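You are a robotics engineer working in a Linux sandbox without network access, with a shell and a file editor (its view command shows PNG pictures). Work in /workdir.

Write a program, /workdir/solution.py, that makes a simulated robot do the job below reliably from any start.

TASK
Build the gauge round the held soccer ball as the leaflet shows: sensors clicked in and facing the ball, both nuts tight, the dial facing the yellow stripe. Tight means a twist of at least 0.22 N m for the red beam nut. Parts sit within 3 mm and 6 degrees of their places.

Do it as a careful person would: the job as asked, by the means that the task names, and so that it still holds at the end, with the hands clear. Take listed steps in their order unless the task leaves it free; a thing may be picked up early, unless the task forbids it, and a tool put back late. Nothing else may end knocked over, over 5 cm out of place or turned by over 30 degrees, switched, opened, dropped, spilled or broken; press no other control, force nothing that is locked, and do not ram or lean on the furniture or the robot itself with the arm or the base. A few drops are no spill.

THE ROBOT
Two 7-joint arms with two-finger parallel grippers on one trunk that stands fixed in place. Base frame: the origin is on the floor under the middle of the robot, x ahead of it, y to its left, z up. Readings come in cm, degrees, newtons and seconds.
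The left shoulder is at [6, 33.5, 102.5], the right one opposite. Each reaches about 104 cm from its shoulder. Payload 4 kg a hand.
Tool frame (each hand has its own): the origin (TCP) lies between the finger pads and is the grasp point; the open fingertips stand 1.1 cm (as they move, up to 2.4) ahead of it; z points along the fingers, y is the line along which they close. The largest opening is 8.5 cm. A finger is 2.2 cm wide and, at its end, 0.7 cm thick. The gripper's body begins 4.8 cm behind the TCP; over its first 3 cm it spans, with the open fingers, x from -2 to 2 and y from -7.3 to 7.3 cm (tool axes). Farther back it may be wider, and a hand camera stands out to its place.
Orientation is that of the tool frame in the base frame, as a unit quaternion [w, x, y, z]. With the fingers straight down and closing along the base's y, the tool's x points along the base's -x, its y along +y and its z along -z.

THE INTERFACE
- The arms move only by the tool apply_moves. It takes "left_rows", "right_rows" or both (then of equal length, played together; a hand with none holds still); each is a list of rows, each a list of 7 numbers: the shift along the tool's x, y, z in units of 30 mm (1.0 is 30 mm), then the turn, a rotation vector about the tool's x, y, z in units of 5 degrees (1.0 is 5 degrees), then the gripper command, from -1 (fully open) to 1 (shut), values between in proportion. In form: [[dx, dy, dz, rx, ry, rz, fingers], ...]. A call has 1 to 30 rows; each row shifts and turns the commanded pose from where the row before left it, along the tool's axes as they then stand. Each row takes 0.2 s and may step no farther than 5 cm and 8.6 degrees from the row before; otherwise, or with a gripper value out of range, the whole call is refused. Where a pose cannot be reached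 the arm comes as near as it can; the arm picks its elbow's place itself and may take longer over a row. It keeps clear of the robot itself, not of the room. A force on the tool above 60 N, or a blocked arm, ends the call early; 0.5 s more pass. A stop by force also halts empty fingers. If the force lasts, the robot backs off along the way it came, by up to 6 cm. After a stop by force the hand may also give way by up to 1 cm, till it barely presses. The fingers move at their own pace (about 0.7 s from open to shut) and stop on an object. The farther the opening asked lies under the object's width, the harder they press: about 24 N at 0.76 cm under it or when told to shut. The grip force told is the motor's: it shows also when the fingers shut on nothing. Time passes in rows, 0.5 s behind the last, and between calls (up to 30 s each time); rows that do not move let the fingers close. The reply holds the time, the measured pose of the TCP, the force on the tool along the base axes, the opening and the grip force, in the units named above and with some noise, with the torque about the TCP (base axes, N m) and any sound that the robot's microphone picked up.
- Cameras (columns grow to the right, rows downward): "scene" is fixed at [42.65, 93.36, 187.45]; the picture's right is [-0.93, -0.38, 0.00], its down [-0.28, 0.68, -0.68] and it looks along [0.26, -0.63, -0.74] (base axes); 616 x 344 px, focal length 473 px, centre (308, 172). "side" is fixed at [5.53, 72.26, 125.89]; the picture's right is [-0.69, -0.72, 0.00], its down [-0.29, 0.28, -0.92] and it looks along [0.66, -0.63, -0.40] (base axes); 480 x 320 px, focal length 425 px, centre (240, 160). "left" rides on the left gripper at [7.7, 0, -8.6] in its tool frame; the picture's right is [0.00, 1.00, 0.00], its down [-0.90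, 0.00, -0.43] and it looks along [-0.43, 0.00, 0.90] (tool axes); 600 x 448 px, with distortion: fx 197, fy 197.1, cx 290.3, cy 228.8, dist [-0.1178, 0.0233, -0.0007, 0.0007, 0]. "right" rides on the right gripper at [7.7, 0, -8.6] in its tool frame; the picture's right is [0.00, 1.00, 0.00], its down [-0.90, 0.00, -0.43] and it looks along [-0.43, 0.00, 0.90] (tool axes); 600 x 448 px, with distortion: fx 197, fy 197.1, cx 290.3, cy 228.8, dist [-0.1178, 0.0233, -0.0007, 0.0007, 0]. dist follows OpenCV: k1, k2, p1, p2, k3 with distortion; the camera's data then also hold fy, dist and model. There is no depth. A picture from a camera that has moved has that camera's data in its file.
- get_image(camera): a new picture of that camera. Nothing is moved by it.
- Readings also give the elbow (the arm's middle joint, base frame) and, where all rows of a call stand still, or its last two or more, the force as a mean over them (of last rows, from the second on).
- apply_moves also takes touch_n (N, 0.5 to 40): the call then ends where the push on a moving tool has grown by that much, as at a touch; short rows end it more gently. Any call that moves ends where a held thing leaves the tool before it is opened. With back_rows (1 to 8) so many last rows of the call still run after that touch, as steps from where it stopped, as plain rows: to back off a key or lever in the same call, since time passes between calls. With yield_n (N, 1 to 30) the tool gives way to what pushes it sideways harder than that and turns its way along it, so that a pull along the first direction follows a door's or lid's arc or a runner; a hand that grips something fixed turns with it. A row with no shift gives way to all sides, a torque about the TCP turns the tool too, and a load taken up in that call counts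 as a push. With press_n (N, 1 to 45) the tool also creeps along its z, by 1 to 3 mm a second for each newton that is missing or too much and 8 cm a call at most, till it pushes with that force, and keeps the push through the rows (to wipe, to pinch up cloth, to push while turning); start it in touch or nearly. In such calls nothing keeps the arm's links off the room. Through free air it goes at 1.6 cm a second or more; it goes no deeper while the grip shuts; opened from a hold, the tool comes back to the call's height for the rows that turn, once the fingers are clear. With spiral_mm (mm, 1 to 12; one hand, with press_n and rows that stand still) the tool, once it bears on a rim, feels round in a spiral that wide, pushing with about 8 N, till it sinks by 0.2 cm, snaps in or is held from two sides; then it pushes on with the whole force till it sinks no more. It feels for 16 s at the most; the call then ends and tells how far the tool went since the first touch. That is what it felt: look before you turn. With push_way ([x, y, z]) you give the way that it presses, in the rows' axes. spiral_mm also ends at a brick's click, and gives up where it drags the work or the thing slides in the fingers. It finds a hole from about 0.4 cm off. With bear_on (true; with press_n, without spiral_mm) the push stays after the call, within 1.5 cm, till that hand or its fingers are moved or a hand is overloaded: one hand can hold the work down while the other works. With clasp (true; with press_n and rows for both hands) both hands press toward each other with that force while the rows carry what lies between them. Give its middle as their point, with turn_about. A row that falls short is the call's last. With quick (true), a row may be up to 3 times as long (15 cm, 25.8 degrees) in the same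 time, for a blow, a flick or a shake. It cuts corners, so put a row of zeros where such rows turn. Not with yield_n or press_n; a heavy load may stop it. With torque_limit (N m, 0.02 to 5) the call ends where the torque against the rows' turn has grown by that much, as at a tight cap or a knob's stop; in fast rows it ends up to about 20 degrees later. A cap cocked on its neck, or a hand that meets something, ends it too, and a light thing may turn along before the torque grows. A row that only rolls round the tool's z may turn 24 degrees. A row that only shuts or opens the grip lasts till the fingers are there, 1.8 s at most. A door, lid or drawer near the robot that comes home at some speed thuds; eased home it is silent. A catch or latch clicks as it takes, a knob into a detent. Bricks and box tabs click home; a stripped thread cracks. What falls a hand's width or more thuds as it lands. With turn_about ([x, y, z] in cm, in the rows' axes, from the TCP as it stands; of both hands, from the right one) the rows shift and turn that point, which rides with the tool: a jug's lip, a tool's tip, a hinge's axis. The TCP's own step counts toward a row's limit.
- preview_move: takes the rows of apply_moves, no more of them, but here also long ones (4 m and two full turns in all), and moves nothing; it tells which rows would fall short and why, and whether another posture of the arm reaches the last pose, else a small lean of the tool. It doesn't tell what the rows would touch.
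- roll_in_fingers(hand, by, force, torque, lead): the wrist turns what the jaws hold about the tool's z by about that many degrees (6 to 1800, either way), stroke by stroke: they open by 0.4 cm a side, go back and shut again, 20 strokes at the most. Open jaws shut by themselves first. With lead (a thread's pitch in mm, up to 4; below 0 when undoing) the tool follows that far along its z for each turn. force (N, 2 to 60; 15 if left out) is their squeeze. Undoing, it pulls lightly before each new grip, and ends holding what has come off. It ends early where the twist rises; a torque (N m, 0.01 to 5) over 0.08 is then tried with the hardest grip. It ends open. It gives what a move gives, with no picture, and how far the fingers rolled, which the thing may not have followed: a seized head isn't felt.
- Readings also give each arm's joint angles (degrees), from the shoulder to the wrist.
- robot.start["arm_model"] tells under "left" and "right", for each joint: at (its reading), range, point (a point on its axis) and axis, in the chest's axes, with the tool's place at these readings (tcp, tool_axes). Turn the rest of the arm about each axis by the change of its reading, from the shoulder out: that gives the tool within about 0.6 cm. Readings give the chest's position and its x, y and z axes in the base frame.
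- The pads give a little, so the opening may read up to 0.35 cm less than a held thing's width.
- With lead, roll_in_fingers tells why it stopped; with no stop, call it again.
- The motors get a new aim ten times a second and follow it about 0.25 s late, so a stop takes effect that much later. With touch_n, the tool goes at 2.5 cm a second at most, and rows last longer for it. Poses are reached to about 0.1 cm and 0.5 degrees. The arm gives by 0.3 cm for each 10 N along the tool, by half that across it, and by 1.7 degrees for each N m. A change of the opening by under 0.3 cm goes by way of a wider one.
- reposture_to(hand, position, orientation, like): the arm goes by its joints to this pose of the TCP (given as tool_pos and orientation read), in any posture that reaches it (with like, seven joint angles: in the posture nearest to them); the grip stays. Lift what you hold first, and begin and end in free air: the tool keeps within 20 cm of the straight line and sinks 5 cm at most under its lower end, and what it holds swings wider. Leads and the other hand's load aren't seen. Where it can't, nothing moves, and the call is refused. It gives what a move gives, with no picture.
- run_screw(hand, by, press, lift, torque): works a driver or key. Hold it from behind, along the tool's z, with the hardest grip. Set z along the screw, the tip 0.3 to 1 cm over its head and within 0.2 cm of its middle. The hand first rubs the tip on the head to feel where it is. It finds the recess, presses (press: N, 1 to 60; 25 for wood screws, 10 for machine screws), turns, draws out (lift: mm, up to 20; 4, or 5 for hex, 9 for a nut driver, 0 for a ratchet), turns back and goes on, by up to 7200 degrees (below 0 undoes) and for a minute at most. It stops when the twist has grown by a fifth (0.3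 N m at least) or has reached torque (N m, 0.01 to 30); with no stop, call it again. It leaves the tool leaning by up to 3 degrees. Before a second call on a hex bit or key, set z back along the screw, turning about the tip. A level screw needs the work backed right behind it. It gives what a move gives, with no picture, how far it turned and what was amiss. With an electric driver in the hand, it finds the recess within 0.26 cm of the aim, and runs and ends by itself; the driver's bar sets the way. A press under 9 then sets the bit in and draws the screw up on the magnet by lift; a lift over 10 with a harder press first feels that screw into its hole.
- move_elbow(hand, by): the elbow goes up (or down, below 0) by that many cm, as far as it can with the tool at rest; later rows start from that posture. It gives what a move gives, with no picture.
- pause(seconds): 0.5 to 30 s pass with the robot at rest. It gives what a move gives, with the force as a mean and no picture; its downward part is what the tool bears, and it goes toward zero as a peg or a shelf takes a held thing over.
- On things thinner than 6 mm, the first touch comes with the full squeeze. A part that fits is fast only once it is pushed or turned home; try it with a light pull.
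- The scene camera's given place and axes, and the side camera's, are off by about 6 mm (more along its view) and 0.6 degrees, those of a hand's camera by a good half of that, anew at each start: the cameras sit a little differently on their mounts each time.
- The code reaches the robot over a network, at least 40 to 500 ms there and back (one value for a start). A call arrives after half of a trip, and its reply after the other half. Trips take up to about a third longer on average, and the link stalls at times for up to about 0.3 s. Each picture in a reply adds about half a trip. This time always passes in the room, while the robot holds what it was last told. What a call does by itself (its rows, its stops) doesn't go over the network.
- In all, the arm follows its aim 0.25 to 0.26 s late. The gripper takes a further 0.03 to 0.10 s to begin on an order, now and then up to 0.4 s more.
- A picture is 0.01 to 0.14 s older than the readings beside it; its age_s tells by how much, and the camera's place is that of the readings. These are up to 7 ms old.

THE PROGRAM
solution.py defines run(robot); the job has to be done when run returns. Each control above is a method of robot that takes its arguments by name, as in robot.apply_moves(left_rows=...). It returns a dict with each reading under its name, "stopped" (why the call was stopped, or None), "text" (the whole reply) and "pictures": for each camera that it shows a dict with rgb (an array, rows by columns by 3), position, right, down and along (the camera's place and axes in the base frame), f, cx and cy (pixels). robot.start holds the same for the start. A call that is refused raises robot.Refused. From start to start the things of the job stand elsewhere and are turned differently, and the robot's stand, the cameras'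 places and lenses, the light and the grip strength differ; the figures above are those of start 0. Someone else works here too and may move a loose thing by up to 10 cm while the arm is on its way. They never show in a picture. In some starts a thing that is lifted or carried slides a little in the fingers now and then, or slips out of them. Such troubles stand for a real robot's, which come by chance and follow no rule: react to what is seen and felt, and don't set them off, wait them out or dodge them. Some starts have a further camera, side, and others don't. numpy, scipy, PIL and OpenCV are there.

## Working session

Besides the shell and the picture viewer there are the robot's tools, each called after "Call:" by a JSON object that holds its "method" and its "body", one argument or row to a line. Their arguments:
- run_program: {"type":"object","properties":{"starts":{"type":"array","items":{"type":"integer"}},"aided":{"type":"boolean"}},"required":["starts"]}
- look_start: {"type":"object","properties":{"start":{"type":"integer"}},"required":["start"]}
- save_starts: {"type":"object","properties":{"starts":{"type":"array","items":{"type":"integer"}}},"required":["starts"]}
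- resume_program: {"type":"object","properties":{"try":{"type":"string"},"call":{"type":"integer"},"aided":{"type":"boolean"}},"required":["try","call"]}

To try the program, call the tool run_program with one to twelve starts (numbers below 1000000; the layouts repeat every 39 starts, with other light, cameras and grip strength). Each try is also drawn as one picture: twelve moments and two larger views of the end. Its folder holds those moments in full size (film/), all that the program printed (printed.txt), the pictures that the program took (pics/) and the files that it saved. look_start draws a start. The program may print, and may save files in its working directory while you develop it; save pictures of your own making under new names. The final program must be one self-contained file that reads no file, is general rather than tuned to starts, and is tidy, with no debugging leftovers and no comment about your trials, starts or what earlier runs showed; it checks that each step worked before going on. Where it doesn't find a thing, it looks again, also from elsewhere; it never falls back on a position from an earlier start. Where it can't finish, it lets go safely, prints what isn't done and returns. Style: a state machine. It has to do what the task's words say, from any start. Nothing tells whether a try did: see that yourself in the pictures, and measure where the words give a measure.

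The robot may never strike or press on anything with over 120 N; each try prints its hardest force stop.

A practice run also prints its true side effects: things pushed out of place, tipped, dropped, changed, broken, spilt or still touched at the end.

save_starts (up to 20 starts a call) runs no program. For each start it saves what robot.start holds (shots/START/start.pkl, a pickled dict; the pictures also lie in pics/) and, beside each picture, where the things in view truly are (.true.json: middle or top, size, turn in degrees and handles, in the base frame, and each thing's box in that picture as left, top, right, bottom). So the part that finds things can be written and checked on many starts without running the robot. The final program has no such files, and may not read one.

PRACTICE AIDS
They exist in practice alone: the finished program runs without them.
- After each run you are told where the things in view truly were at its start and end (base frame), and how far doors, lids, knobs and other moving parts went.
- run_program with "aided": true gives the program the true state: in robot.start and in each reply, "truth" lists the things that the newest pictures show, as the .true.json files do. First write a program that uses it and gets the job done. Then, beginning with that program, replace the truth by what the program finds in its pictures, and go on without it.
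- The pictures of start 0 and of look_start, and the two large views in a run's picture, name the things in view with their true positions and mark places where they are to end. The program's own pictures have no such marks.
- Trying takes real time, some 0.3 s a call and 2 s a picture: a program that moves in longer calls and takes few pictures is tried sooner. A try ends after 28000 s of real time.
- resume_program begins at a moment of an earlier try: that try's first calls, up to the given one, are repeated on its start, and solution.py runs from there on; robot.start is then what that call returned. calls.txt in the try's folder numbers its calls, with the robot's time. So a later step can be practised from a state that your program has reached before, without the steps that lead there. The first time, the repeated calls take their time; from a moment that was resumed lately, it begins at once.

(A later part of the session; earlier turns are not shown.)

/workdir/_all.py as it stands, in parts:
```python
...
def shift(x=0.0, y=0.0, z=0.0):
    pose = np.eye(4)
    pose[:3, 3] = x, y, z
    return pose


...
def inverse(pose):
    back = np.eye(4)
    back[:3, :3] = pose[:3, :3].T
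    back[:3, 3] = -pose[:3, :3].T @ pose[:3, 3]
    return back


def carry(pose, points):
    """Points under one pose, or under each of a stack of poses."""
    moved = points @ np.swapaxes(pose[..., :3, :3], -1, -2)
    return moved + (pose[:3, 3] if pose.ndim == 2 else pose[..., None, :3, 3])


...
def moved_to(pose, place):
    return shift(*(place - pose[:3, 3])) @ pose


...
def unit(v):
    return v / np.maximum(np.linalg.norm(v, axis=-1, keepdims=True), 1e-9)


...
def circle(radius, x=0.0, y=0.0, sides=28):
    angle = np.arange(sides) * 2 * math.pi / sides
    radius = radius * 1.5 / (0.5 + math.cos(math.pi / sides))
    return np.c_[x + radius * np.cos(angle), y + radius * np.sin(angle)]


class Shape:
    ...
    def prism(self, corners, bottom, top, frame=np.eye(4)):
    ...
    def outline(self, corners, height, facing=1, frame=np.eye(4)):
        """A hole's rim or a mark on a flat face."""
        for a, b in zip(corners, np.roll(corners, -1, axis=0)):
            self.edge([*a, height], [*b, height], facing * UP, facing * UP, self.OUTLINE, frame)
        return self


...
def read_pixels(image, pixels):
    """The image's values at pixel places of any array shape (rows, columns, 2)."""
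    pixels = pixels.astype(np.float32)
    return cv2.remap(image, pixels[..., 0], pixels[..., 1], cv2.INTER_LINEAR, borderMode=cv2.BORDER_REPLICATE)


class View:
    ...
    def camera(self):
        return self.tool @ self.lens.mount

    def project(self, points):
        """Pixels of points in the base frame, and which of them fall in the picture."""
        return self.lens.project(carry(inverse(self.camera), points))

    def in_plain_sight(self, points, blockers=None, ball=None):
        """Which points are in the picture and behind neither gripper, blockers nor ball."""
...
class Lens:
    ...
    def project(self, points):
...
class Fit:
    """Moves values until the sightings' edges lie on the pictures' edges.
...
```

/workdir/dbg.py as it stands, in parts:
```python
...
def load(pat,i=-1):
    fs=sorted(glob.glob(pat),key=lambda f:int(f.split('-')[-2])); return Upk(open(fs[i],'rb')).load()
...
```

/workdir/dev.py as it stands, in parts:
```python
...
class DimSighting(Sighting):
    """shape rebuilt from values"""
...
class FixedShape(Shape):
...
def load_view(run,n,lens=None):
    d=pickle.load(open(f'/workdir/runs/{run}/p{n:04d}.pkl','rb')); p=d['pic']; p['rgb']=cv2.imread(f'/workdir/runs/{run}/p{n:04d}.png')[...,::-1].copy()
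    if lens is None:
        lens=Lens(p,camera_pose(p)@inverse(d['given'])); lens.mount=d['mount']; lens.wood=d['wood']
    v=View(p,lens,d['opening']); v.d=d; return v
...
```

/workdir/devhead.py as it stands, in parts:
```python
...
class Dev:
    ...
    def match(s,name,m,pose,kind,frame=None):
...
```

View /workdir/o.png

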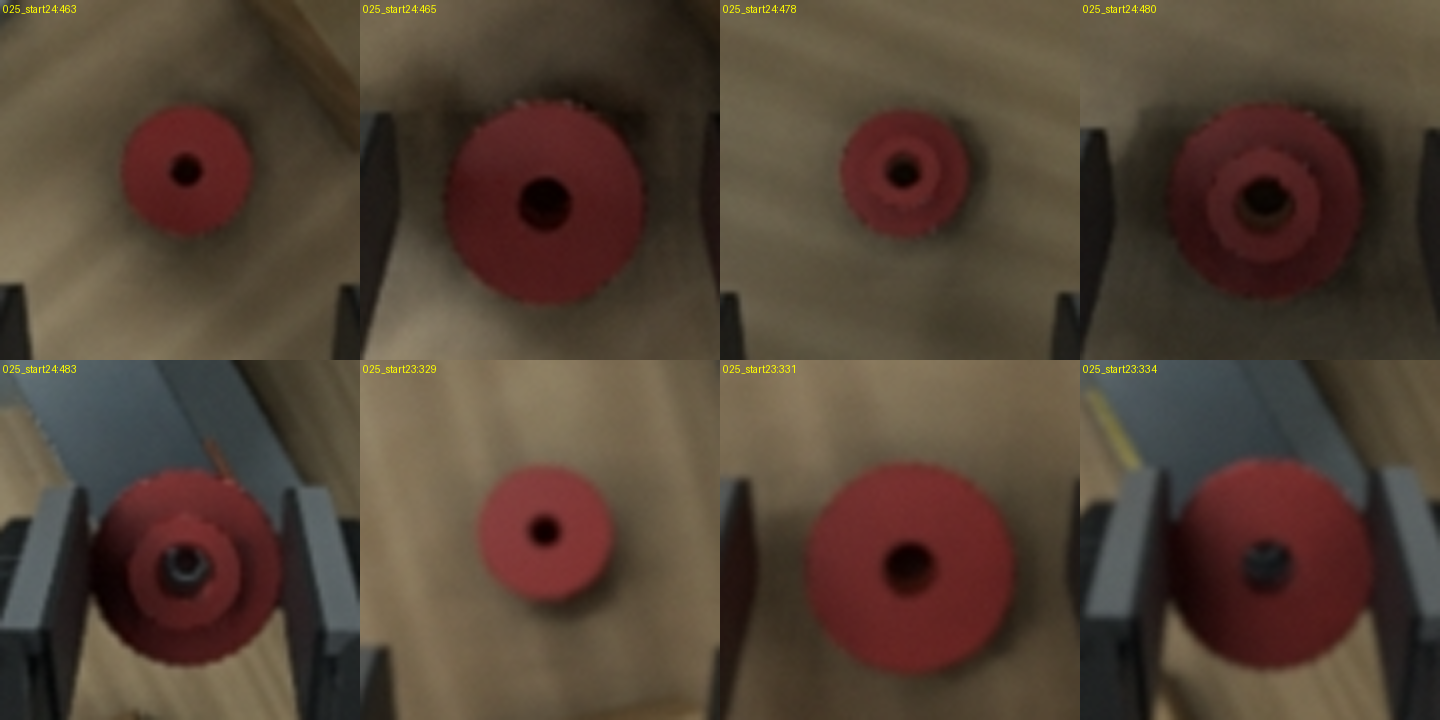

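```bash
cd /workdir; cat src/f_finding.py src/f_model.py
```

```text
# --------------------------------------------------------------------------- finding things

CELL = 0.5
CHART = np.stack(np.meshgrid(np.arange(BENCH_FRONT, BENCH_BACK + 10, CELL), np.arange(BENCH_RIGHT, BENCH_LEFT, CELL),
                             indexing="ij"), -1)


def on_bench(points, margin=0.0):
    x, y = points[..., 0], points[..., 1]
    return (x > BENCH_FRONT + margin) & (x < BENCH_BACK + 10) & (y > BENCH_RIGHT + margin) & (y < BENCH_LEFT - margin)


def wood_tint(views):
    """The bench's colour in one camera: the warmer half of what lies where the bench is."""
    samples = []
    for view in views:
        rows, columns = (index[::40] for index in np.nonzero(view.open_pixels()))
        samples.append(view.tints()[rows, columns][on_bench(view.on_level(np.c_[columns, rows], BENCH_TOP), 2)])
    samples = np.concatenate(samples)
    warmth = samples[:, 1] + samples[:, 2]
    return np.median(samples[warmth > np.median(warmth)], 0)


def tint_at(views, colour, points):
    """The mean likeness to a colour of what the views show at some points."""
    values = [read_pixels(view.likeness(colour), view.project(points)[0][None])[0, view.in_plain_sight(points)]
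              for view in views]
    return np.concatenate(values + [[0.0]]).mean()


def find_stripe(views):
    """The base's rough pose from its yellow stripe, or None."""
    top = BENCH_TOP + PLATE_THICKNESS
    points = np.concatenate([view.on_level(np.argwhere(view.likeness("yellow") * view.open_pixels() > 0.5)[:, ::-1], top)
                             for view in views if (view.likeness("yellow") > 0.5).any()] + [np.zeros((0, 3))])
    points = np.unique(np.round(points[on_bench(points), :2] * 4), axis=0) / 4
    if len(points) < 60:
        return None
    pairs = points[DICE.integers(len(points), size=(300, 2))]
    across = unit(pairs[:, 0] - pairs[:, 1])[:, ::-1] * [1, -1]
    near = np.abs(((points - pairs[:, :1]) * across[:, None]).sum(2)) < 0.7
    points = points[near[(near.sum(1) * across.any(1)).argmax()]]
    way = np.linalg.svd(points - points.mean(0), full_matrices=False)[2][0]
    places = np.sort((points - points.mean(0)) @ way)
    start = places[(np.searchsorted(places, places + 40.5) - np.arange(len(places))).argmax()]
    end = places[places < start + 40.5][-1]
    if end - start < 37:
        return None
    middle = shift(*(points.mean(0) + way * (start + end) / 2), top) @ turn(z=math.degrees(math.atan2(way[1], way[0])))
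    plate = np.array([[-3.5, y, 0] for y in (-21, -14, -12, 12, 14, 21)])
    return max((middle @ turn(z=side) @ shift(5.5) for side in (90, -90)),
               key=lambda pose: tint_at(views, "grey", carry(pose, plate)))


def calibrate(views, base):
    """The base's exact pose, or None. Each lens learns how it really sits on its gripper.

    The base's edges give a first fit; the cameras' own open fingers then sharpen it.
    """
    place, ball = Freedom(np.zeros(6), np.zeros(3)).mover(base), carry(base, BALL_HEIGHT * UP)
    lenses = list(dict.fromkeys(view.lens for view in views))
    spread = np.array([1, 1, 0.05, 0.02, 0.02, 2] + [0.4, 0.4, 0.4, 0.5, 0.5, 0.5] * len(lenses))
    plates, pads = [], []
    for i, lens in enumerate(lenses, 1):
        def mount(values, i=i, given=lens.given):
            return given @ nudge(values[6 * i:6 * i + 6])
        plates.append([Sighting(view, BASE, place, ball=ball, mount=mount) for view in views if view.lens is lens])
        pads.append([PadSighting(view, mount) for view in views if view.lens is lens])
    values = np.zeros(len(spread))
    for _ in range(6):
        values = Fit(sum(plates, []), spread, values, (8, 7, 6, 5, 4, 3, 2, 2)).values
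        values = Fit(sum(plates + pads, []), spread, values, (6, 5, 4, 3, 2, 2, 1.5)).values
        supports = [np.concatenate([sighting.hits(values) for sighting in group]).mean() for group in plates + pads]
        LOG("calib", values, np.array(supports), six(place(values)))  # dev
        if min(supports[:len(lenses)]) > 0.65 and min(supports[len(lenses):]) > 0.8:
            for lens, group in zip(lenses, pads):
                lens.mount = group[0].mount(values)
            Lens.gripper_mask.cache_clear()
            return place(values)
        values = values + DICE.normal(0, spread / 5)
    return None


def resemblance(view, shown, kind, poses, reach):
    """For each pose, summed over its edges in sight: how well they show, and their number.

    An edge counts for its contrast, a silhouette also for the part's colour ending there.
    reach is in pixels to either side.
    """
    shape, some, eye = kind.shape, kind.coarse, view.camera[:3, 3]
    eyes = np.einsum("nij,ni->nj", poses[:, :3, :3], eye - poses[:, :3, 3])
    toward = unit(eyes[:, None] - shape.points[some])
    a, b = (toward * shape.normals_a[some]).sum(2), (toward * shape.normals_b[some]).sum(2)
    pose, edge = np.nonzero((a * b < 0) | ((np.minimum(a, b) > 0.2) & (shape.kinds[some] == Shape.OUTLINE)))
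    silhouette, sample = (a * b < 0)[pose, edge], some[edge]
    out = np.cross(shape.tangents[sample], toward[pose, edge])
    out *= np.sign((out * (shape.normals_a + shape.normals_b)[sample]).sum(1) + 1e-9)[:, None]
    to_camera = (inverse(view.camera) @ poses)[pose]
    points = np.einsum("nij,nj->ni", to_camera[:, :3, :3], shape.points[sample]) + to_camera[:, :3, 3]
    pixels, inside = view.lens.project(points)
    step = reach * unit(view.lens.project(points + 0.05 * np.einsum("nij,nj->ni", to_camera[:, :3, :3], out))[0] - pixels)

    def read(image, side):
        columns, rows = np.clip(np.round(pixels + side * step), 0, view.lens.size - 1).astype(int).T
        return image[rows, columns]

    likeness = view.likeness(kind.colour)
    weight = inside * read(shown, 1) * read(shown, -1)
    contrast = ramp(np.linalg.norm(read(view.smooth, 1) - read(view.smooth, -1), axis=1), 8, 40)
    colour = read(likeness, -1) - 0.7 * read(likeness, 1)
    merit = np.where(silhouette, 0.3 * contrast + 0.7 * colour, contrast * 0.8)
    sums, counts = np.bincount(pose, weight * merit, len(poses)), np.bincount(pose, weight, len(poses))
    pixels, inside = view.project(carry(poses, shape.telltales[:, :3]))
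    columns, rows = np.moveaxis(np.clip(np.round(pixels), 0, view.lens.size - 1).astype(int), -1, 0)
    weight = 3 * inside * shown[rows, columns]
    return sums + (weight * (0.3 + (likeness[rows, columns] - 0.5) * shape.telltales[:, 3])).sum(1), counts + weight.sum(1)


def jostle(poses, pivot, frame, spread):
    """Each pose moved by chance along the frame's axes and turned about its pivot."""
    steps = DICE.normal(size=(len(poses), 6)) * spread
    turns = Rotation.from_rotvec(steps[:, 3:] @ frame[:3, :3].T, degrees=True).as_matrix()
    pivots, moved = carry(poses, pivot[None])[:, 0], poses.copy()
    moved[:, :3, :3] = turns @ poses[:, :3, :3]
    moved[:, :3, 3] = pivots + steps[:, :3] @ frame[:3, :3].T - moved[:, :3, :3] @ pivot
    return moved


class Freedom:
    """How far a part's pose may be off, along and about a frame's axes, round a pivot in the part."""

    def __init__(self, spread, pivot, frame=np.eye(4)):
        self.spread, self.pivot, self.frame = np.array(spread, float), np.asarray(pivot, float), frame

    def mover(self, pose):
        at = self.frame.copy()
        at[:3, 3] = carry(pose, self.pivot)
        rest = inverse(at) @ pose
        return lambda values: at @ nudge(values[:6]) @ rest

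    def spreads_between(self, pose, other):
        """How far apart two poses are, counted in spreads, by the widest gap."""
        at = moved_to(self.frame, carry(pose, self.pivot))
        step = inverse(at) @ other @ inverse(pose) @ at
        return (np.abs(np.r_[step[:3, 3], rotation_vector(step)]) / (self.spread + [0.1, 0.1, 0.1, 1, 1, 1])).max()


def lying(kind, pose=None):
    """The freedom of a part that rests on something level. An upright round part keeps its turn."""
    keeps_turn = pose is not None and len(kind.alike) > 4 and abs(pose[2, 2]) > 0.95
    return Freedom([0.7, 0.7, 0.02, 0.1, 0.1, 0.01 if keeps_turn else min(20, 90 / kind.size)], kind.middle)


def propped(kind, pose, scale=1.0):
    """The freedom of a part that may also lean, or lie higher or lower."""
    lean_by = min(8, 40 / kind.size)
    return Freedom(np.array([0.4, 0.4, 0.4, lean_by, lean_by, lying(kind, pose).spread[5] / 2]) * scale, kind.middle)


def seated(kind):
    """The freedom of a part that its seat guides."""
    lean_by = min(2, 25 / kind.size)
    return Freedom([0.2, 0.2, 0.4, lean_by, lean_by, min(lying(kind, AS_BUILT).spread[5], 2)], kind.middle)


def gripped(kind, tool, held, scale=1.0):
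    """The freedom of a part that may have slid between the pads. The dial may also roll on them."""
    aside, roll = (0.1, 2) if kind is DIAL else (0.03, 0.3)
    return Freedom([0.3 * scale, aside, 0.3 * scale, roll, 3 * scale, roll], inverse(held)[:3, 3], tool)


class Match:
    """A part's pose that fits some views, and how sure it is."""

    def __init__(self, pose, fit, score):
        self.pose, self.score = pose, score
        self.support, self.count, self.samples = fit.support, fit.count, fit.samples
        self.merit = (self.support + score) / 2

    @property
    def sure(self):
        return self.count >= 25 and self.support > 0.4 and self.merit > 0.5

    @property
    def likely(self):
        """Enough for a part that is where it was thought to be."""
        return self.sure or (self.count >= 12 and self.support > 0.65)

    @property
    def refuted(self):
        return self.samples >= 40 and self.merit < 0.28


class Search:
    """Looks for one kind of part in some views; boxes and the ball are known things in them."""

    def __init__(self, views, kind, boxes, ball):
        self.views, self.kind, self.ball = views, kind, ball
        self.blockers = Solids(boxes) if boxes else None
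        self.shown = [view.open_pixels() for view in views]

    def scores(self, poses, reach):
        totals, spots = np.zeros((2, len(poses))), carry(poses, self.kind.spots)
        for view, shown in zip(self.views, self.shown):
            pixels, inside = view.project(spots)
            columns, rows = np.moveaxis(np.clip(pixels, 0, view.lens.size - 1).astype(int), -1, 0)
            seen = (inside * shown[rows, columns]).any(1)
            if seen.any():
                totals[:, seen] += resemblance(view, shown, self.kind, poses[seen], reach)
        return totals[0] / (totals[1] + 8)

    def chart(self, height):
        """The bench from above: how well the views agree on the part's colour at a height."""
        points = np.c_[CHART.reshape(-1, 2), np.full(CHART.size // 2, height)]
        sums, counts = np.zeros((2, len(points)))
        for view, shown in zip(self.views, self.shown):
            pixels, inside = view.project(points)
            columns, rows = np.round(pixels[inside]).astype(int).T
            sums[inside] += shown[rows, columns] * view.likeness(self.kind.colour)[rows, columns]
            counts[inside] += shown[rows, columns]
        return (sums / (counts + 0.1)).reshape(CHART.shape[:2]).astype(np.float32)

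    def proposals(self, rest):
        """Poses of one rest whose footprint covers the colour on the chart, with none round it."""
        kind, poses, merits = self.kind, [], []
        chart, half = self.chart(carry(rest, kind.middle)[2]), int((kind.size / 2 + 3) / CELL)
        for spin in spins(2 if kind.long else 15):
            inside = np.zeros((2 * half + 1,) * 2, np.float32)
            for (x, y, _), radius in zip(carry(spin @ rest, kind.balls[:, :3]) / CELL + half, kind.balls[:, 3] / CELL):
                cv2.circle(inside, (round(y), round(x)), round(radius - 0.3), 1, -1)
            ring = cv2.dilate(inside, np.ones((11, 11))) - cv2.dilate(inside, np.ones((7, 7)))
            cover = cv2.filter2D(chart, -1, inside / inside.sum() - 0.7 * ring / ring.sum(), borderType=cv2.BORDER_CONSTANT)
            rows, columns = np.nonzero((cover > 0.15) & (cover >= cv2.dilate(cover, np.ones((5, 5)))))
            poses += [shift(*place) @ spin @ rest for place in CHART[rows, columns]]
            merits += list(cover[rows, columns])
        return [poses[i] for i in np.argsort(merits)[::-1][:300]]

    def breed(self, poses, freedom, families=6):
        """Improves the best few unlike poses by trial, from coarse to fine."""
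        scores, heads = self.scores(poses, 4), []
        middles = carry(poses, self.kind.middle[None])[:, 0]
        while len(heads) < families and scores.max(initial=0) > 0.15:
            best = scores.argmax()
            heads.append(poses[best])
            turned = np.abs(poses[:, :3, :3] - poses[best, :3, :3]).max((1, 2)) > 0.5
            away = np.abs((middles - middles[best]) @ poses[best, :3, :3])
            scores[(away < np.maximum(self.kind.extent / 2, 1.5)).all(1) & (~turned | self.kind.long)] = 0
        heads = np.reshape(heads, (-1, 4, 4))
        for scale, reach in ((1, 4), (0.7, 3), (0.4, 3), (0.25, 2), (0.12, 1.5)):
            if len(heads):
                young = jostle(np.repeat(heads, 60, 0), freedom.pivot, freedom.frame, freedom.spread * scale)
                young[::60] = heads
                heads = young[self.scores(young, reach).reshape(-1, 60).argmax(1) + 60 * np.arange(len(heads))]
        return heads

    def fit(self, pose, freedom, reaches=(3, 2, 2)):
        place = freedom.mover(pose)
        fit = Fit([Sighting(view, self.kind.shape, place, self.blockers, self.ball) for view in self.views],
                  freedom.spread, reaches=reaches)
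        pose = place(fit.values)
        return Match(pose, fit, self.scores(pose[None], 2)[0])

    def near(self, pose, freedom):
        """The part where it is thought to be, or as far from there as its freedom lets it be."""
        def worth(match):
            return match.merit - 0.025 * min(freedom.spreads_between(pose, match.pose), 3) ** 2

        match = self.fit(pose, freedom, (4, 3, 2, 2))
        if match.count < 25 or match.support < 0.85:
            tries = jostle(np.tile(pose, (500, 1, 1)), freedom.pivot, freedom.frame, freedom.spread)
            bred = self.breed(tries, Freedom(freedom.spread / 2, freedom.pivot, freedom.frame), 2)
            others = [self.fit(other, freedom) for other in (*bred, *tries[np.argsort(-self.scores(tries, 3))[:4]])]
            match = max([match] + [other for other in others if other.support > match.support - 0.08
                                   and worth(other) > worth(match) + 0.03], key=worth)
        if self.facing(match.pose) < -1:
            match = self.fit(match.pose @ turn(z=180), freedom)
        return self.fit(self.rolled(match.pose, 30), freedom) if self.kind is DIAL else match

    def leave_out(self, boxes):
        """Keeps the search off the pixels that show the ball, the leaflet or some known things."""
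        self.shown = [view.open_pixels([*boxes, LEAFLET, NEXT_TABLE], self.ball) for view in self.views]

    def anywhere(self, rests):
        """The best match among the part's poses at rest, wherever on the bench it is."""
        freedom = lying(self.kind)
        poses = np.reshape([pose for rest in rests for pose in self.proposals(rest)], (-1, 4, 4))
        heads = self.breed(poses, freedom, 4 + 2 * len(rests))
        heads = heads[on_bench(carry(heads, self.kind.middle[None])[:, 0], 1.5)]
        scores = self.scores(heads, 2)
        rivals = [heads[i] for i in np.argsort(-scores)[:3 + len(rests) // 3] if scores[i] > scores.max() - 0.2]
        matches = [self.fit(pose, freedom) for rival in rivals for pose in self.variants(rival)]
        return max(matches, key=lambda match: match.merit + 0.04 * match.pose[2, 2], default=None)

    def variants(self, pose):
        """Settles what a fit leaves open: which way a part faces, and where a long part's ends may be."""
        pose = self.fit(pose, lying(self.kind)).pose
        if self.kind is DIAL and lean(pose) > 45:
            pose = self.rolled(pose, 180)
        if self.kind in (DIAL, SENSOR) and (self.kind is DIAL or abs(self.facing(pose)) > 1):
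            return [pose if self.facing(pose) >= 0 else pose @ turn(z=180)]
        middle, way = shift(*carry(pose, self.kind.middle)), pose[:3, self.kind.extent.argmax()]
        poses = np.array([shift(*way * slide) @ middle @ spin @ inverse(middle) @ pose for spin in spins(180)
                          for slide in (np.arange(-8, 8, 0.2) if self.kind.long else [0])])
        pose = poses[self.scores(poses, 2).argmax()]
        return [shift(*way * slide) @ pose for slide in ((-0.6, 0, 0.6) if self.kind.long else [0])]

    def rolled(self, dial, most):
        """The dial turned in its round case, by most or less, so that its pale knob and stem lie where they show."""
        poses = np.array([dial @ shift(z=DIAL_MIDDLE) @ turn(x=roll) @ shift(z=-DIAL_MIDDLE) for roll in np.arange(-most, most, 0.5)])
        heights, across = (-3, -2, -1, 0.5, DIAL_MIDDLE + 3.5, DIAL_MIDDLE + 3.85), (-0.75, -0.25, 0, 0.25, 0.75)
        points = carry(poses, np.array([[0, y, z] for z in heights for y in across])).reshape(-1, 3)
        case, scores = Solids(placed(dial, DIAL.shape.boxes[:1])), np.zeros(len(poses))
        for view in self.views:
            seen = view.in_plain_sight(points, self.blockers, self.ball) & ~case.hide(points, view.camera[:3, 3], 0.0)
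            pale = read_pixels(view.likeness("pale"), view.project(points)[0][None]).reshape(len(poses), -1, len(across))
            scores += (pale @ [-0.5, 1 / 3, 1 / 3, 1 / 3, -0.5] * seen.reshape(pale.shape).all(2)).sum(1)
        return poses[np.convolve(scores, np.hanning(11), "same").argmax()] if scores.max() > 0.6 else dial

    def facing(self, pose):
        """Over 1 where a dial or sensor plainly faces the way that its pose has it, under -1 where it faces back."""
        shows = {DIAL: self.face_shows, SENSOR: self.arrow_shows}.get(self.kind)
        return sum(shows(view, pose) for view in self.views) if shows else 0.0

    def face_shows(self, view, dial):
        """Compares the side of the dial that is in view with its white face or its dark back."""
        slant = unit(carry(inverse(dial), view.camera[:3, 3]) - DIAL_MIDDLE * UP)[0]
        points = carry(dial, np.array([[np.sign(slant), y, DIAL_MIDDLE + z] for y, z in circle(1.4, sides=12)]))
        white = read_pixels(view.likeness("pale"), view.project(points)[0][None])[0] - 0.4
        return -slant * ramp(abs(slant), 0.1, 0.3) * white[view.in_plain_sight(points, self.blockers, self.ball)].sum()

    def arrow_shows(self, view, sensor):
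        """Compares the top of the sensor with its white arrow, pointing either way."""
        x, y = (grid.ravel() for grid in np.meshgrid(np.linspace(-1, 1, 21), np.linspace(-0.7, 0.7, 15)))
        points = carry(sensor, np.c_[x, y, np.full(len(x), SENSOR_HEIGHT + 0.05)])
        seen = view.in_plain_sight(points, self.blockers, self.ball)
        if seen.mean() < 0.6 or unit(view.camera[:3, 3] - points[0]) @ sensor[:3, 2] < 0.25:
            return 0.0
        light = read_pixels(view.smooth[..., 1], view.project(points[seen])[0][None])[0]
        slides = np.array(list(itertools.product(np.arange(-0.4, 0.41, 0.1), np.arange(-0.3, 0.31, 0.1))))
        fits = []
        for sign in (1, -1):
            ahead, aside = sign * x[seen] - slides[:, :1], np.abs(y[seen] - slides[:, 1:])
            arrow = ramp(np.minimum(ahead + 0.42, 0.37 * (1.15 - ahead) - 0.93 * aside), -0.12, 0.12)
            fits.append((unit(arrow - arrow.mean(1, keepdims=True)) @ unit(light - light.mean())).max())
        return 20 * (fits[0] - fits[1]) * ramp(max(fits), 0.6, 0.8)


# --------------------------------------------------------------------------- what is where

BLOCK_TOP = BENCH_TOP + BLOCK_HEIGHT
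SEARCH_ORDER = (BEAM, POST, SPACER, CARRIER, NUT, BUSH, DIAL, SENSOR)      # what is found masks later searches


def in_block(pose):
    return lean(pose) < 15 and abs(pose[2, 3] - BLOCK_TOP) < 1


class Part:
    """One of the gauge's parts; its pose is None while it is held or not known."""

    def __init__(self, kind):
        self.kind, self.pose, self.last_seen = kind, None, None
        self.level = True       # whether it rests flat on something level
        self.fast = False       # whether it has clicked in or been tightened
        self.built = False
        self.hole = None        # where it stood in the block
        self.views = []         # those that show it where it now is

    @property
    def middle(self):
        return carry(self.pose, self.kind.middle)

    def freedom(self, pose):
        return lying(self.kind, pose) if self.level else propped(self.kind, pose, 0.5)

    def note_hole(self):
        if self.kind in (SENSOR, DIAL) and in_block(self.pose):
            self.hole = self.pose

    def forget(self, place=None):
        self.last_seen = self.middle if place is None else place
        self.pose, self.views = None, []


class Bench:
    """What is known of the things on the bench."""

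    def __init__(self, kinds):
        self.parts = [Part(kind) for kind in sorted(kinds, key=SEARCH_ORDER.index)]
        self.base = self.block = None

    @property
    def ball(self):
        return carry(self.base, BALL_HEIGHT * UP)

    def things(self, without=None):
        """The boxes of all that is known on the bench."""
        boxes = placed(self.base, BASE.boxes) + ([] if self.block is None else placed(self.block, BLOCK.boxes))
        for part in self.parts:
            if part.pose is not None and part is not without:
                boxes += placed(part.pose, part.kind.shape.boxes)
        return boxes

    def room(self, without=None, balls=()):
        """What there is to keep clear of; the middle of the bench while the ball is not found."""
        if self.base is None:
            return Room(FURNITURE + [box(BENCH_FRONT + 8, BENCH_BACK, -30, 10, BENCH_TOP, BENCH_TOP + 28)], balls)
        return Room(FURNITURE + self.things(without), [[*self.ball, BALL_RADIUS], *balls])

    def search(self, views, part):
        return Search(views, part.kind, self.things(part), self.ball)

    def find(self, part, views):
        """Looks for a part in some views: first as it is delivered, then however it may have come to lie."""
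        kind, search = part.kind, self.search(views, part)
        # The block and the plate stay in, since small parts may stand on them.
        search.leave_out([solid for solid in self.things(part) if solid[1].prod() < 50 or solid[2] or kind.long])
        rests = [raised(rest, BENCH_TOP) for rest in kind.rests]
        if kind in (SENSOR, DIAL):
            rests.insert(0, shift(*-kind.middle[:2], BLOCK_TOP))
        match, part.level = search.anywhere(rests[:1]) if part.last_seen is None else None, True
        if not (match and match.sure):
            match = search.anywhere(rests + [raised(rest, PLATE_THICKNESS) for rest in rests])
            leaning = match and search.near(match.pose, propped(kind, match.pose, 2))
            DEV.found(part, match); DEV.found(part, leaning)  # dev
            if leaning and leaning.merit > match.merit + 0.08:
                match, part.level = leaning, False
        DEV.found(part, match)  # dev
        if match and match.sure:
            part.pose = match.pose
            part.note_hole()
            self.place_block()

    def place_block(self):
        """The block stands under the dial, and runs from there to the sensors."""
        standing = {part.kind: part.pose for part in self.parts if part.pose is not None and in_block(part.pose)}
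        if DIAL in standing:
            end = standing[DIAL] @ turn(z=-90)
            if SENSOR in standing:
                x, y, _ = end[:3, 3] - standing[SENSOR][:3, 3]
                end = moved_to(turn(z=math.degrees(math.atan2(y, x))), end[:3, 3])
            self.block = end @ shift(-DIAL_HOLE)

    def review(self, view):
        """Forgets the loose parts that a view shows to be gone from their places; tells whether there are any."""
        near = [part for part in self.parts if part.pose is not None and not part.built
                and np.linalg.norm(part.middle - view.camera[:3, 3]) < 35]
        gone = [part for part in near if self.search([view], part).fit(part.pose, part.freedom(part.pose)).refuted]
        DEV.review(self, view, near)  # dev
        for part in gone:
            part.forget()
        return bool(gone)

    def free_places(self, part, kind, rest, clearance=1.5):
        """Poses of one rest in which a part could be set down."""
        yaws = spins(30)[:max(1, 12 // len(kind.alike)) if rest[2, 2] > 0.99 else 12]
        spots = itertools.product((68, 74) if kind.long else (58, 62, 68, 75), range(-54, 40, 7))
        poses = np.array([shift(x, y, BENCH_TOP) @ yaw @ rest for x, y in spots for yaw in yaws])
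        poses = poses[on_bench(carry(poses, kind.balls[:, :3]), 2).all(1)]
        return poses[Room([LEAFLET, *self.things(part)], [*self.ball, BALL_RADIUS]).tool_gaps(poses, kind.balls) > clearance]
```

```bash
cd /workdir; sed -n 60,246p src/c_vision.py; grep -n "class Shape" -A95 src/a_geometry.py
```

```text
        """1 where a pixel shows neither the gripper nor one of the boxes nor the ball."""
        hidden = self.lens.gripper_mask(round(self.opening, 1)).copy()
        rays, eye = self.lens.grid @ self.camera[:3, :3].T, self.camera[:3, 3]
        for solid in boxes:
            way = solid[0][:3, 3] - eye
            near = rays @ way > math.sqrt(max(way @ way - solid[1] @ solid[1], 0))
            hidden[near] |= Solids([solid]).hide(eye + 200 * rays[near], eye, 0.0)
        if ball is not None:
            hidden |= rays @ (ball - eye) > math.sqrt(max((ball - eye) @ (ball - eye) - BALL_RADIUS ** 2, 0))
        hidden = hidden.reshape(-1, len(range(1, self.lens.size[0], GRID))).astype(np.uint8)
        hidden = cv2.dilate(cv2.resize(hidden, None, fx=GRID, fy=GRID, interpolation=cv2.INTER_NEAREST), np.ones((3, 3)))
        shown = np.zeros(self.smooth.shape[:2], np.float32)
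        height, width = np.minimum(shown.shape, hidden.shape) - 3
        shown[3:height, 3:width] = 1 - hidden[3:height, 3:width]
        return shown

    def tints(self):
        """Per pixel: log brightness, redness and yellowness."""
        logs = np.log(cv2.GaussianBlur(self.smooth, (0, 0), 0.67) + 6)
        return np.dstack([logs.mean(2), logs[..., 0] - logs[..., 1], logs[..., 1] - logs[..., 2]])

    def likeness(self, colour):
        """Per pixel, from 0 to 1, how well it matches a colour, judged against the bench's wood."""
        if colour not in self.maps:
            light, red, yellow = np.moveaxis(self.tints() - self.lens.wood, 2, 0)
            self.maps[colour] = COLOURS[colour](light, red, yellow).astype(np.float32)
        return self.maps[colour]


COLOURS = {
    "blue": lambda light, red, yellow: ramp(-red - yellow, 0.75, 1.15),
    "orange": lambda light, red, yellow: ramp(red, 0.15, 0.33) * ramp(yellow - 0.3 * red, -0.2, -0.02),
    "red": lambda light, red, yellow: ramp(red, 0.12, 0.3) * ramp(0.3 * red - yellow, 0.15, 0.35),
    "yellow": lambda light, red, yellow: ramp(yellow - red, 0.12, 0.32) * ramp(-red, -0.3, -0.15),
    "grey": lambda light, red, yellow: ramp(-red - yellow, 0.2, 0.45) * ramp(red + yellow, -1.2, -0.9),
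    "black": lambda light, red, yellow: ramp(-light, 0.5, 1.0),
    "pale": lambda light, red, yellow: ramp(light, -0.7, -0.3) * ramp(-red - yellow, 0.05, 0.25),
    "black or white": lambda light, red, yellow: ramp(-light, 0.5, 1.0) + ramp(light, 0.25, 0.4) * ramp(-red - yellow, 0.2, 0.4),
}


class Lens:
    """A hand camera: its optics, its place on the gripper and the colour that it gives wood."""

    def __init__(self, picture, tool):
        self.given = inverse(tool) @ camera_pose(picture)
        self.mount = self.given
        self.focal = np.array([picture["f"], picture.get("fy", picture["f"])], float)
        self.centre = np.array([picture["cx"], picture["cy"]], float)
        self.distortion = np.array(picture.get("dist", np.zeros(5)), float)
        self.size = np.array(np.shape(picture["rgb"])[1::-1])
        self.wood = None
        columns, rows = np.meshgrid(*(np.arange(1, size, GRID) for size in self.size))
        self.grid = self.rays(np.c_[columns.ravel(), rows.ravel()])

    @functools.lru_cache(32)
    def gripper_mask(self, opening):
        """Which rays of the grid meet the camera's own gripper."""
        eye = self.mount[:3, 3]
        return Solids(gripper_boxes(opening)).hide(eye + 200 * self.grid @ self.mount[:3, :3].T, eye, 0.15)

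    def rays(self, pixels):
        matrix = np.array([[self.focal[0], 0, self.centre[0]], [0, self.focal[1], self.centre[1]], [0, 0, 1]])
        flat = cv2.undistortPointsIter(pixels[:, None].astype(float), matrix, self.distortion, None, None,
                                       (cv2.TERM_CRITERIA_COUNT, 25, 0))[:, 0]
        return unit(np.c_[flat, np.ones(len(flat))])

    def project(self, points):
        k1, k2, p1, p2, k3 = self.distortion
        depth = np.maximum(points[..., 2], 0.1)
        x, y = points[..., 0] / depth, points[..., 1] / depth
        r2 = np.minimum(x * x + y * y, 9)
        gain = 1 + r2 * (k1 + r2 * (k2 + r2 * k3))
        pixels = np.stack([x * gain + 2 * p1 * x * y + p2 * (r2 + 2 * x * x),
                           y * gain + 2 * p2 * x * y + p1 * (r2 + 2 * y * y)], -1) * self.focal + self.centre
        u, v = pixels[..., 0], pixels[..., 1]
        return pixels, (depth > 1) & (u > 5) & (v > 5) & (u < self.size[0] - 6) & (v < self.size[1] - 6)


# --------------------------------------------------------------------------- fitting edges

def visible_edges(shape, eye):
    """Which edge samples show from the eye, given in the shape's own axes."""
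    toward = unit(eye - shape.points)
    a, b = (shape.normals_a * toward).sum(1), (shape.normals_b * toward).sum(1)
    silhouette = a * b < 0
    crease = (shape.kinds != Shape.ROUND) & (np.minimum(a, b) > 0.2)
    shown = np.flatnonzero(silhouette | crease)
    own = Solids(shape.boxes)
    touching = (own.distances(shape.points[shown]) < 0.03).sum(0)
    return shown[~own.hide(shape.points[shown], eye, -0.04) & ((touching < 2) | silhouette[shown])]


def nearest_edges(image, pixels, normals, reach):
    """Along each normal, the offset to the most telling edge within reach, and its contrast."""
    offsets = np.arange(-reach - 1.5, reach + 1.6, 0.5)
    line = pixels[:, None] + offsets[None, :, None] * normals[:, None]
    side = (normals[:, ::-1] * [-1.2, 1.2])[:, None]
    profile = sum(read_pixels(image, line + k * side) for k in (-1, 0, 1)) / 3
    slope = np.linalg.norm(profile[:, 4:] - profile[:, :-4], axis=2)
    left, middle, right = slope[:, :-2], slope[:, 1:-1], slope[:, 2:]
    places = offsets[3:-3]
    merit = np.sqrt(middle) * ((middle >= left) & (middle > right)) * np.exp(-0.5 * (places / (0.8 * reach)) ** 2)
    best = merit.argmax(1)
    rows = np.arange(len(best))
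    left, middle, right = left[rows, best], middle[rows, best], right[rows, best]
    fine = 0.25 * (left - right) / np.minimum(left - 2 * middle + right, -1e-6)
    return places[best] + np.clip(fine, -0.25, 0.25), middle * (merit[rows, best] > 0)


class Sighting:
    """One shape in one view. place(values) gives the shape's pose, mount(values) the camera's."""

    def __init__(self, view, shape, place, blockers=None, ball=None, mount=None):
        self.view, self.shape, self.place = view, shape, place
        self.blockers, self.ball = blockers, ball
        self.mount = mount or (lambda values: view.lens.mount)

    def pixels(self, values, points):
        to_camera = inverse(self.view.tool @ self.mount(values)) @ self.place(values)
        return self.view.lens.project(carry(to_camera, points))[0]

    def pick(self, values):
        pose = self.place(values)
        shown = visible_edges(self.shape, carry(inverse(pose), self.view.camera[:3, 3]))
        return shown[self.view.in_plain_sight(carry(pose, self.shape.points[shown]), self.blockers, self.ball)]

    def measure(self, values, reach):
        shown = self.pick(values)
        self.points = self.shape.points[shown]
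        self.found = self.normals = np.zeros((0, 2))
        self.weights = np.zeros(0)
        if len(shown):
            pixels = self.pixels(values, self.points)
            along = unit(self.pixels(values, self.points + 0.05 * self.shape.tangents[shown]) - pixels)
            self.normals = along[:, ::-1] * [-1, 1]
            offsets, contrast = nearest_edges(self.view.smooth, pixels, self.normals, reach)
            self.found = pixels + offsets[:, None] * self.normals
            self.weights = ramp(contrast, 4, 22)

    def misses(self, values):
        return ((self.pixels(values, self.points) - self.found) * self.normals).sum(1)

    def hits(self, values):
        """Which edge samples lie on an edge of the picture."""
        return (np.abs(self.misses(values)) < 1.0) & (self.weights > 0.15)


class PadSighting(Sighting):
    """The camera's own open fingers in one view."""

    def __init__(self, view, mount):
        super().__init__(view, PADS, lambda values: view.tool, mount=mount)

    def pick(self, values):
        return np.arange(len(PADS.points))


class Fit:
    """Moves values until the sightings' edges lie on the pictures' edges.

    spread tells how far each value may be from zero. Afterwards, count is how many of the edge
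    samples in sight lie on an edge, and support is their share.
    """

    def __init__(self, sightings, spread, values=None, reaches=(4, 3, 2, 2)):
        spread = np.asarray(spread, float)
        values = np.zeros(len(spread)) if values is None else np.array(values, float)

        def misses(at):
            return np.concatenate([sighting.misses(at) for sighting in sightings])

        for reach in reaches:
            for sighting in sightings:
                sighting.measure(values, reach)
            contrast = np.concatenate([sighting.weights for sighting in sightings])
            miss = misses(values)
            slopes = np.array([(misses(values + step) - miss) / 0.01 for step in np.eye(len(values)) * 0.01]).T
            step = np.zeros(len(values))
            for scale in (0.5, 0.35, 0.25, 0.25):
                weights = contrast / (1 + ((miss + slopes @ step) / (scale * reach)) ** 2) ** 2
                normal = slopes.T @ (slopes * weights[:, None]) + np.diag(spread ** -2)
                step = -np.linalg.solve(normal, slopes.T @ (weights * miss) + values / spread ** 2)
            values = values + step
        hits = np.concatenate([sighting.hits(values) for sighting in sightings])
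        self.values, self.count, self.samples = values, int(hits.sum()), len(hits)
        self.support = self.count / max(self.samples, 1)
118:class Shape:
119-    """A body made of prisms: edge samples for the cameras and boxes for keeping clear."""
120-
121-    OUTLINE, CREASE, ROUND = 0, 1, 2
122-
123-    def __init__(self, spacing=0.3):
124-        self.spacing = spacing
125-        self.points = self.tangents = self.normals_a = self.normals_b = np.zeros((0, 3))
126-        self.kinds = np.zeros(0, int)
127-        self.boxes = []
128-        self.telltales = np.zeros((0, 4))
129-
130-    def edge(self, start, end, normal_a, normal_b, kind, frame):
131-        start, end = np.asarray(start, float), np.asarray(end, float)
132-        count = max(1, round(np.linalg.norm(end - start) / self.spacing))
133-        points = start + np.outer((np.arange(count) + 0.5) / count, end - start)
134-        self.points = np.r_[self.points, carry(frame, points)]
135-        for name, way in (("tangents", unit(end - start)), ("normals_a", normal_a), ("normals_b", normal_b)):
136-            setattr(self, name, np.r_[getattr(self, name), np.tile(frame[:3, :3] @ way, (count, 1))])
137-        self.kinds = np.r_[self.kinds, np.full(count, kind)]
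138-
139-    def prism(self, corners, bottom, top, frame=np.eye(4)):
140-        following = np.roll(corners, -1, axis=0)
141-        along = unit(following - corners)
142-        normals = np.c_[along[:, 1], -along[:, 0], np.zeros(len(corners))]
143-        upright = self.ROUND if len(corners) > 8 else self.CREASE
144-        for i, (a, b) in enumerate(zip(corners, following)):
145-            self.edge([*a, top], [*b, top], normals[i], UP, self.CREASE, frame)
146-            self.edge([*a, bottom], [*b, bottom], normals[i], -UP, self.CREASE, frame)
147-            self.edge([*a, bottom], [*a, top], normals[i], normals[i - 1], upright, frame)
148-        return self.bulk(corners, bottom, top, frame)
149-
150-    def bulk(self, corners, bottom, top, frame=np.eye(4)):
151-        """A box or cylinder that hides and blocks, with no edges to look for."""
152-        low, high = np.r_[corners.min(0), bottom], np.r_[corners.max(0), top]
153-        self.boxes.append((frame @ shift(*(low + high) / 2), (high - low) / 2, len(corners) > 8))
154-        return self
155-
156-    def tell(self, inside, outside):
157-        """Points that must show the body's colour and points that must not; they tell its ends."""
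158-        self.telltales = np.r_[np.c_[inside, np.ones(len(inside))], np.c_[outside, -np.ones(len(outside))]]
159-        return self
160-
161-    def drop(self, unwanted):
162-        for name in ("points", "tangents", "normals_a", "normals_b", "kinds"):
163-            setattr(self, name, getattr(self, name)[~unwanted])
164-        return self
165-
166-    def balls(self):
167-        """The body as balls (x, y, z, radius)."""
168-        balls = []
169-        for frame, half, _ in self.boxes:
170-            counts = np.ceil(half / 0.8).astype(int)
171-            cells = itertools.product(*[(np.arange(n) * 2 + 1 - n) / n * h for n, h in zip(counts, half)])
172-            balls += [[*carry(frame, np.array(cell)), 1.15 * (half / counts).min()] for cell in cells]
173-        return np.array(balls)
174-
175-    def outline(self, corners, height, facing=1, frame=np.eye(4)):
176-        """A hole's rim or a mark on a flat face."""
177-        for a, b in zip(corners, np.roll(corners, -1, axis=0)):
178-            self.edge([*a, height], [*b, height], facing * UP, facing * UP, self.OUTLINE, frame)
179-        return self
180-
181-
182-class Solids:
183-    """Boxes and cylinders in one frame."""
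184-
185-    def __init__(self, boxes):
186-        self.middles = np.array([pose[:3, 3] for pose, _, _ in boxes]).reshape(-1, 3)
187-        self.axes = np.array([pose[:3, :3] for pose, _, _ in boxes]).reshape(-1, 3, 3)
188-        self.halves = np.array([half for _, half, _ in boxes]).reshape(-1, 3)
189-        self.rounds = np.array([is_round for _, _, is_round in boxes], bool)
190-
191-    def local(self, points):
192-        return (points[None] - self.middles[:, None]) @ self.axes
193-
194-    def distances(self, points):
195-        """For each solid and point, how far the point lies outside it."""
196-        out = np.abs(self.local(points))
197-        rim = np.hypot(out[self.rounds, :, 0], out[self.rounds, :, 1])
198-        out[self.rounds, :, 0], out[self.rounds, :, 1] = rim, 0
199-        out -= self.halves[:, None]
200-        inside = np.minimum(np.maximum(np.maximum(out[..., 0], out[..., 1]), out[..., 2]), 0)
201-        np.maximum(out, 0, out=out)
202-        return np.sqrt(np.einsum("ijk,ijk->ij", out, out)) + inside
203-
204-    def hide(self, points, eye, grow):
205-        """Which points have one of the solids between them and the eye."""
206-        start = self.local(points)
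207-        way = self.local(eye[None]) - start + 1e-9
208-        half = np.maximum(self.halves[:, None] + grow, 1e-3)
209-        one, other = (-half - start) / way, (half - start) / way
210-        enter, leave = np.minimum(one, other).max(-1), np.maximum(one, other).min(-1)
211-        if self.rounds.any():
212-            p, d, radius = start[self.rounds, :, :2], way[self.rounds, :, :2], half[self.rounds, :, 0]
213-            a, b = (d * d).sum(-1), (p * d).sum(-1)
```

```bash
cd /workdir; grep -h "found nut" runs/0[12]*/log.txt | grep -o "true.*" | sort | uniq -c | awk '$NF!=0' | head -30; echo; for f in runs/02[0-5]*/log.txt; do grep -B2 "nut/sink" $f | grep height | awk '{printf "%s ", $2}'; done; echo; cat > t33.py <<'EOF'
from dev import *
import re
# radial profiles of the nut's top in logged views
rows=[]
for f in sorted(glob.glob('runs/02[45]_*/log.txt')):
    run=f.split('/')[1]; n=0; tag=''
    for l in open(f):
        m=re.match(r'\s+#(\d+)',l)
        if m: n=int(m[1])
        if l.startswith('=='): tag=l
        m=re.match(r'\s+match (approach|between|hold|inspect) .*tilt (\d+)/',l)
        if m and 'nut' in tag: rows.append((run,n,m[1],int(m[2])))
pickle.dump(rows,open('nutviews.pkl','wb'))
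print(len(rows)); print([r for r in rows if r[3]>20])
EOF
python3 t33.py
```

```text
      4 true [72.4, -37.4, 74.9] tilt 180
      4 true [88.1, -36.1, 74.9] tilt 180
      4 true [89.8, -37.8, 74.9] tilt 180

0.75 0.76 0.79 0.76 0.67 0.75 0.78 0.65 0.78 0.74 0.67 0.73 0.81 0.75 0.73 0.77 0.75 0.77 0.73 0.77 0.73 0.76 0.82 0.81 0.76 0.74 0.76 0.76 0.76 0.65 0.81 -0.33 0.74 0.73 0.71 0.72 0.75 0.73 0.70 -0.33 
79
[('025_start24', 478, 'approach', 180), ('025_start24', 480, 'between', 180), ('025_start24', 483, 'hold', 180), ('025_start24', 605, 'approach', 180), ('025_start24', 607, 'between', 180), ('025_start27', 489, 'approach', 180), ('025_start27', 498, 'approach', 180), ('025_start29', 393, 'approach', 180), ('025_start29', 395, 'between', 180), ('025_start29', 398, 'hold', 179), ('025_start29', 520, 'approach', 180), ('025_start29', 522, 'between', 180)]
```

```bash
cd /workdir; cat > t34.py <<'EOF'
from dev import *
rows=pickle.load(open('nutviews.pkl','rb'))
def test(v,pose,R=0.87):
    ring=np.array([[*p,0] for p in circle(1,sides=24)])
    def read(r):
        pts=carry(pose,ring*r+[0,0,1.8])
        return np.log(read_pixels(v.smooth,v.project(pts)[0][None])[0].sum(-1)+10), v.in_plain_sight(pts)
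    out=[]
    for r in np.arange(0.7,1.35,0.1):
        (a,sa),(b,sb)=read(r-0.12),read(r+0.12)
        out.append(np.median((a-b)[sa&sb]) if (sa&sb).sum()>6 else np.nan)
    return np.array(out)
np.set_printoptions(precision=2,suppress=True,linewidth=150)
for run,n,what,tilt in rows:
    if tilt<20 and n%3: continue
    v=load_view(run,n); m=pickle.load(open(f'runs/{run}/m{n:04d}.pkl','rb'))
    e=carry(inverse(m['pose']),v.camera[:3,3])
    print(run[:3]+run[9:],n,what[:4],tilt,'d %.0f slant %.0f'%(np.linalg.norm(e),np.degrees(np.arccos(unit(e)[2]))),test(v,m['pose']))
# geometry
def mk(rh,h,rc,ri):
    s=FixedShape(1).prism(circle(rh),0,h).prism(circle(rc),h,1.8)
    return s.outline(circle(ri,sides=12),1.8)
for run,ns in (('025_start24',(478,480)),('025_start29',(393,395)),('025_start27',(489,498))):
    vs=[load_view(run,n) for n in ns]; m=pickle.load(open(f'runs/{run}/m{ns[1]:04d}.pkl','rb'))
    P=moved_to(np.eye(4),np.r_[m['pose'][:2,3],74]); base=np.array([1.67,1.2,0.87,0.45])
    ss=[DimSighting(v,lambda *d:mk(*(base+d)),slice(2,6),lambda x:shift(x[0],x[1])@P) for v in vs]
    f=Fit(ss,[.3,.3,.01,.4,.2,.1],reaches=(3,3,2,2,2)); print(run,f.values[:2],base+f.values[2:],f.support)
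EOF
export OPENBLAS_NUM_THREADS=1; python3 t34.py
```

```text
02518 366 betw 0 d 15 slant 6 [-0.    0.   -0.    0.    0.01  0.    0.01]
02518 447 betw 0 d 15 slant 2 [-0.01  0.    0.01  0.01  0.01  0.01  0.02]
02519 381 betw 0 d 14 slant 7 [-0.   -0.    0.   -0.    0.    0.01  0.01]
02519 492 appr 0 d 21 slant 15 [-0.01  0.01  0.   -0.    0.    0.    0.01]
02519 609 insp 0 d 21 slant 15 [-0.01  0.01  0.    0.    0.    0.    0.01]
02520 495 insp 0 d 22 slant 5 [-0.04 -0.    0.    0.    0.    0.    0.01]
02520 501 appr 0 d 21 slant 16 [-0.04  0.    0.    0.    0.    0.    0.  ]
02520 507 hold 1 d 14 slant 2 [0.03 0.05 0.06 0.06 0.06 0.07 0.07]
02523 405 insp 0 d 21 slant 5 [-0.04 -0.01 -0.   -0.    0.    0.    0.01]
02523 417 betw 0 d 14 slant 1 [0.   0.01 0.01 0.01 0.03 0.04 0.03]
02524 465 betw 0 d 15 slant 8 [-0.03 -0.01 -0.01 -0.01 -0.   -0.    0.01]
02524 478 appr 180 d 22 slant 6 [-0.05  0.08  0.15  0.1   0.01 -0.04 -0.05]
02524 480 betw 180 d 15 slant 7 [-0.04  0.16  0.32  0.26 -0.   -0.1  -0.08]
02524 483 hold 180 d 15 slant 7 [ 0.01  0.14  0.28  0.31  0.02 -0.08 -0.09]
02524 605 appr 180 d 22 slant 3 [-0.03  0.07  0.08  0.04 -0.02 -0.03 -0.03]
02524 607 betw 180 d 15 slant 9 [-0.03  0.1   0.25  0.23 -0.02 -0.08 -0.07]
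02525 360 appr 0 d 21 slant 6 [-0.04 -0.    0.    0.    0.   -0.    0.01]
02525 366 hold 0 d 14 slant 8 [0.01 0.02 0.01 0.02 0.02 0.03 0.03]
02525 564 insp 0 d 22 slant 14 [-0.01  0.    0.    0.    0.    0.    0.01]
02526 426 appr 0 d 21 slant 16 [-0.03 -0.    0.    0.    0.    0.01  0.01]
02527 396 appr 0 d 20 slant 6 [-0.04 -0.    0.    0.    0.    0.01  0.01]
02527 402 hold 0 d 14 slant 9 [-0.    0.    0.01  0.01  0.02  0.02  0.02]
02527 489 appr 180 d 21 slant 17 [-0.12  0.03  0.13  0.12  0.04 -0.01 -0.06]
02527 498 appr 180 d 21 slant 9 [-0.06  0.06  0.13  0.15  0.06 -0.02 -0.06]
02528 405 betw 0 d 14 slant 7 [0.   0.   0.   0.01 0.01 0.01 0.01]
02528 498 betw 0 d 15 slant 2 [0.   0.02 0.02 0.03 0.03 0.03 0.04]
02529 393 appr 180 d 21 slant 5 [-0.02  0.09  0.13  0.06 -0.02 -0.04 -0.03]
02529 395 betw 180 d 15 slant 9 [-0.    0.13  0.21  0.11 -0.04 -0.07 -0.06]
02529 398 hold 179 d 15 slant 8 [-0.02  0.14  0.26  0.26  0.03 -0.08 -0.08]
02529 520 appr 180 d 22 slant 4 [-0.05  0.07  0.1   0.04 -0.02 -0.04 -0.03]
02529 522 betw 180 d 15 slant 10 [-0.02  0.07  0.18  0.22 -0.04 -0.07 -0.06]
025_start24 [ 0.01 -0.04] [1.67 1.35 0.91 0.45] 0.9444444444444444
025_start29 [ 0.02 -0.01] [1.67 1.42 0.89 0.45] 1.0
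025_start27 [-0.06 -0.19] [1.67 1.29 0.9  0.43] 0.8402777777777778
```

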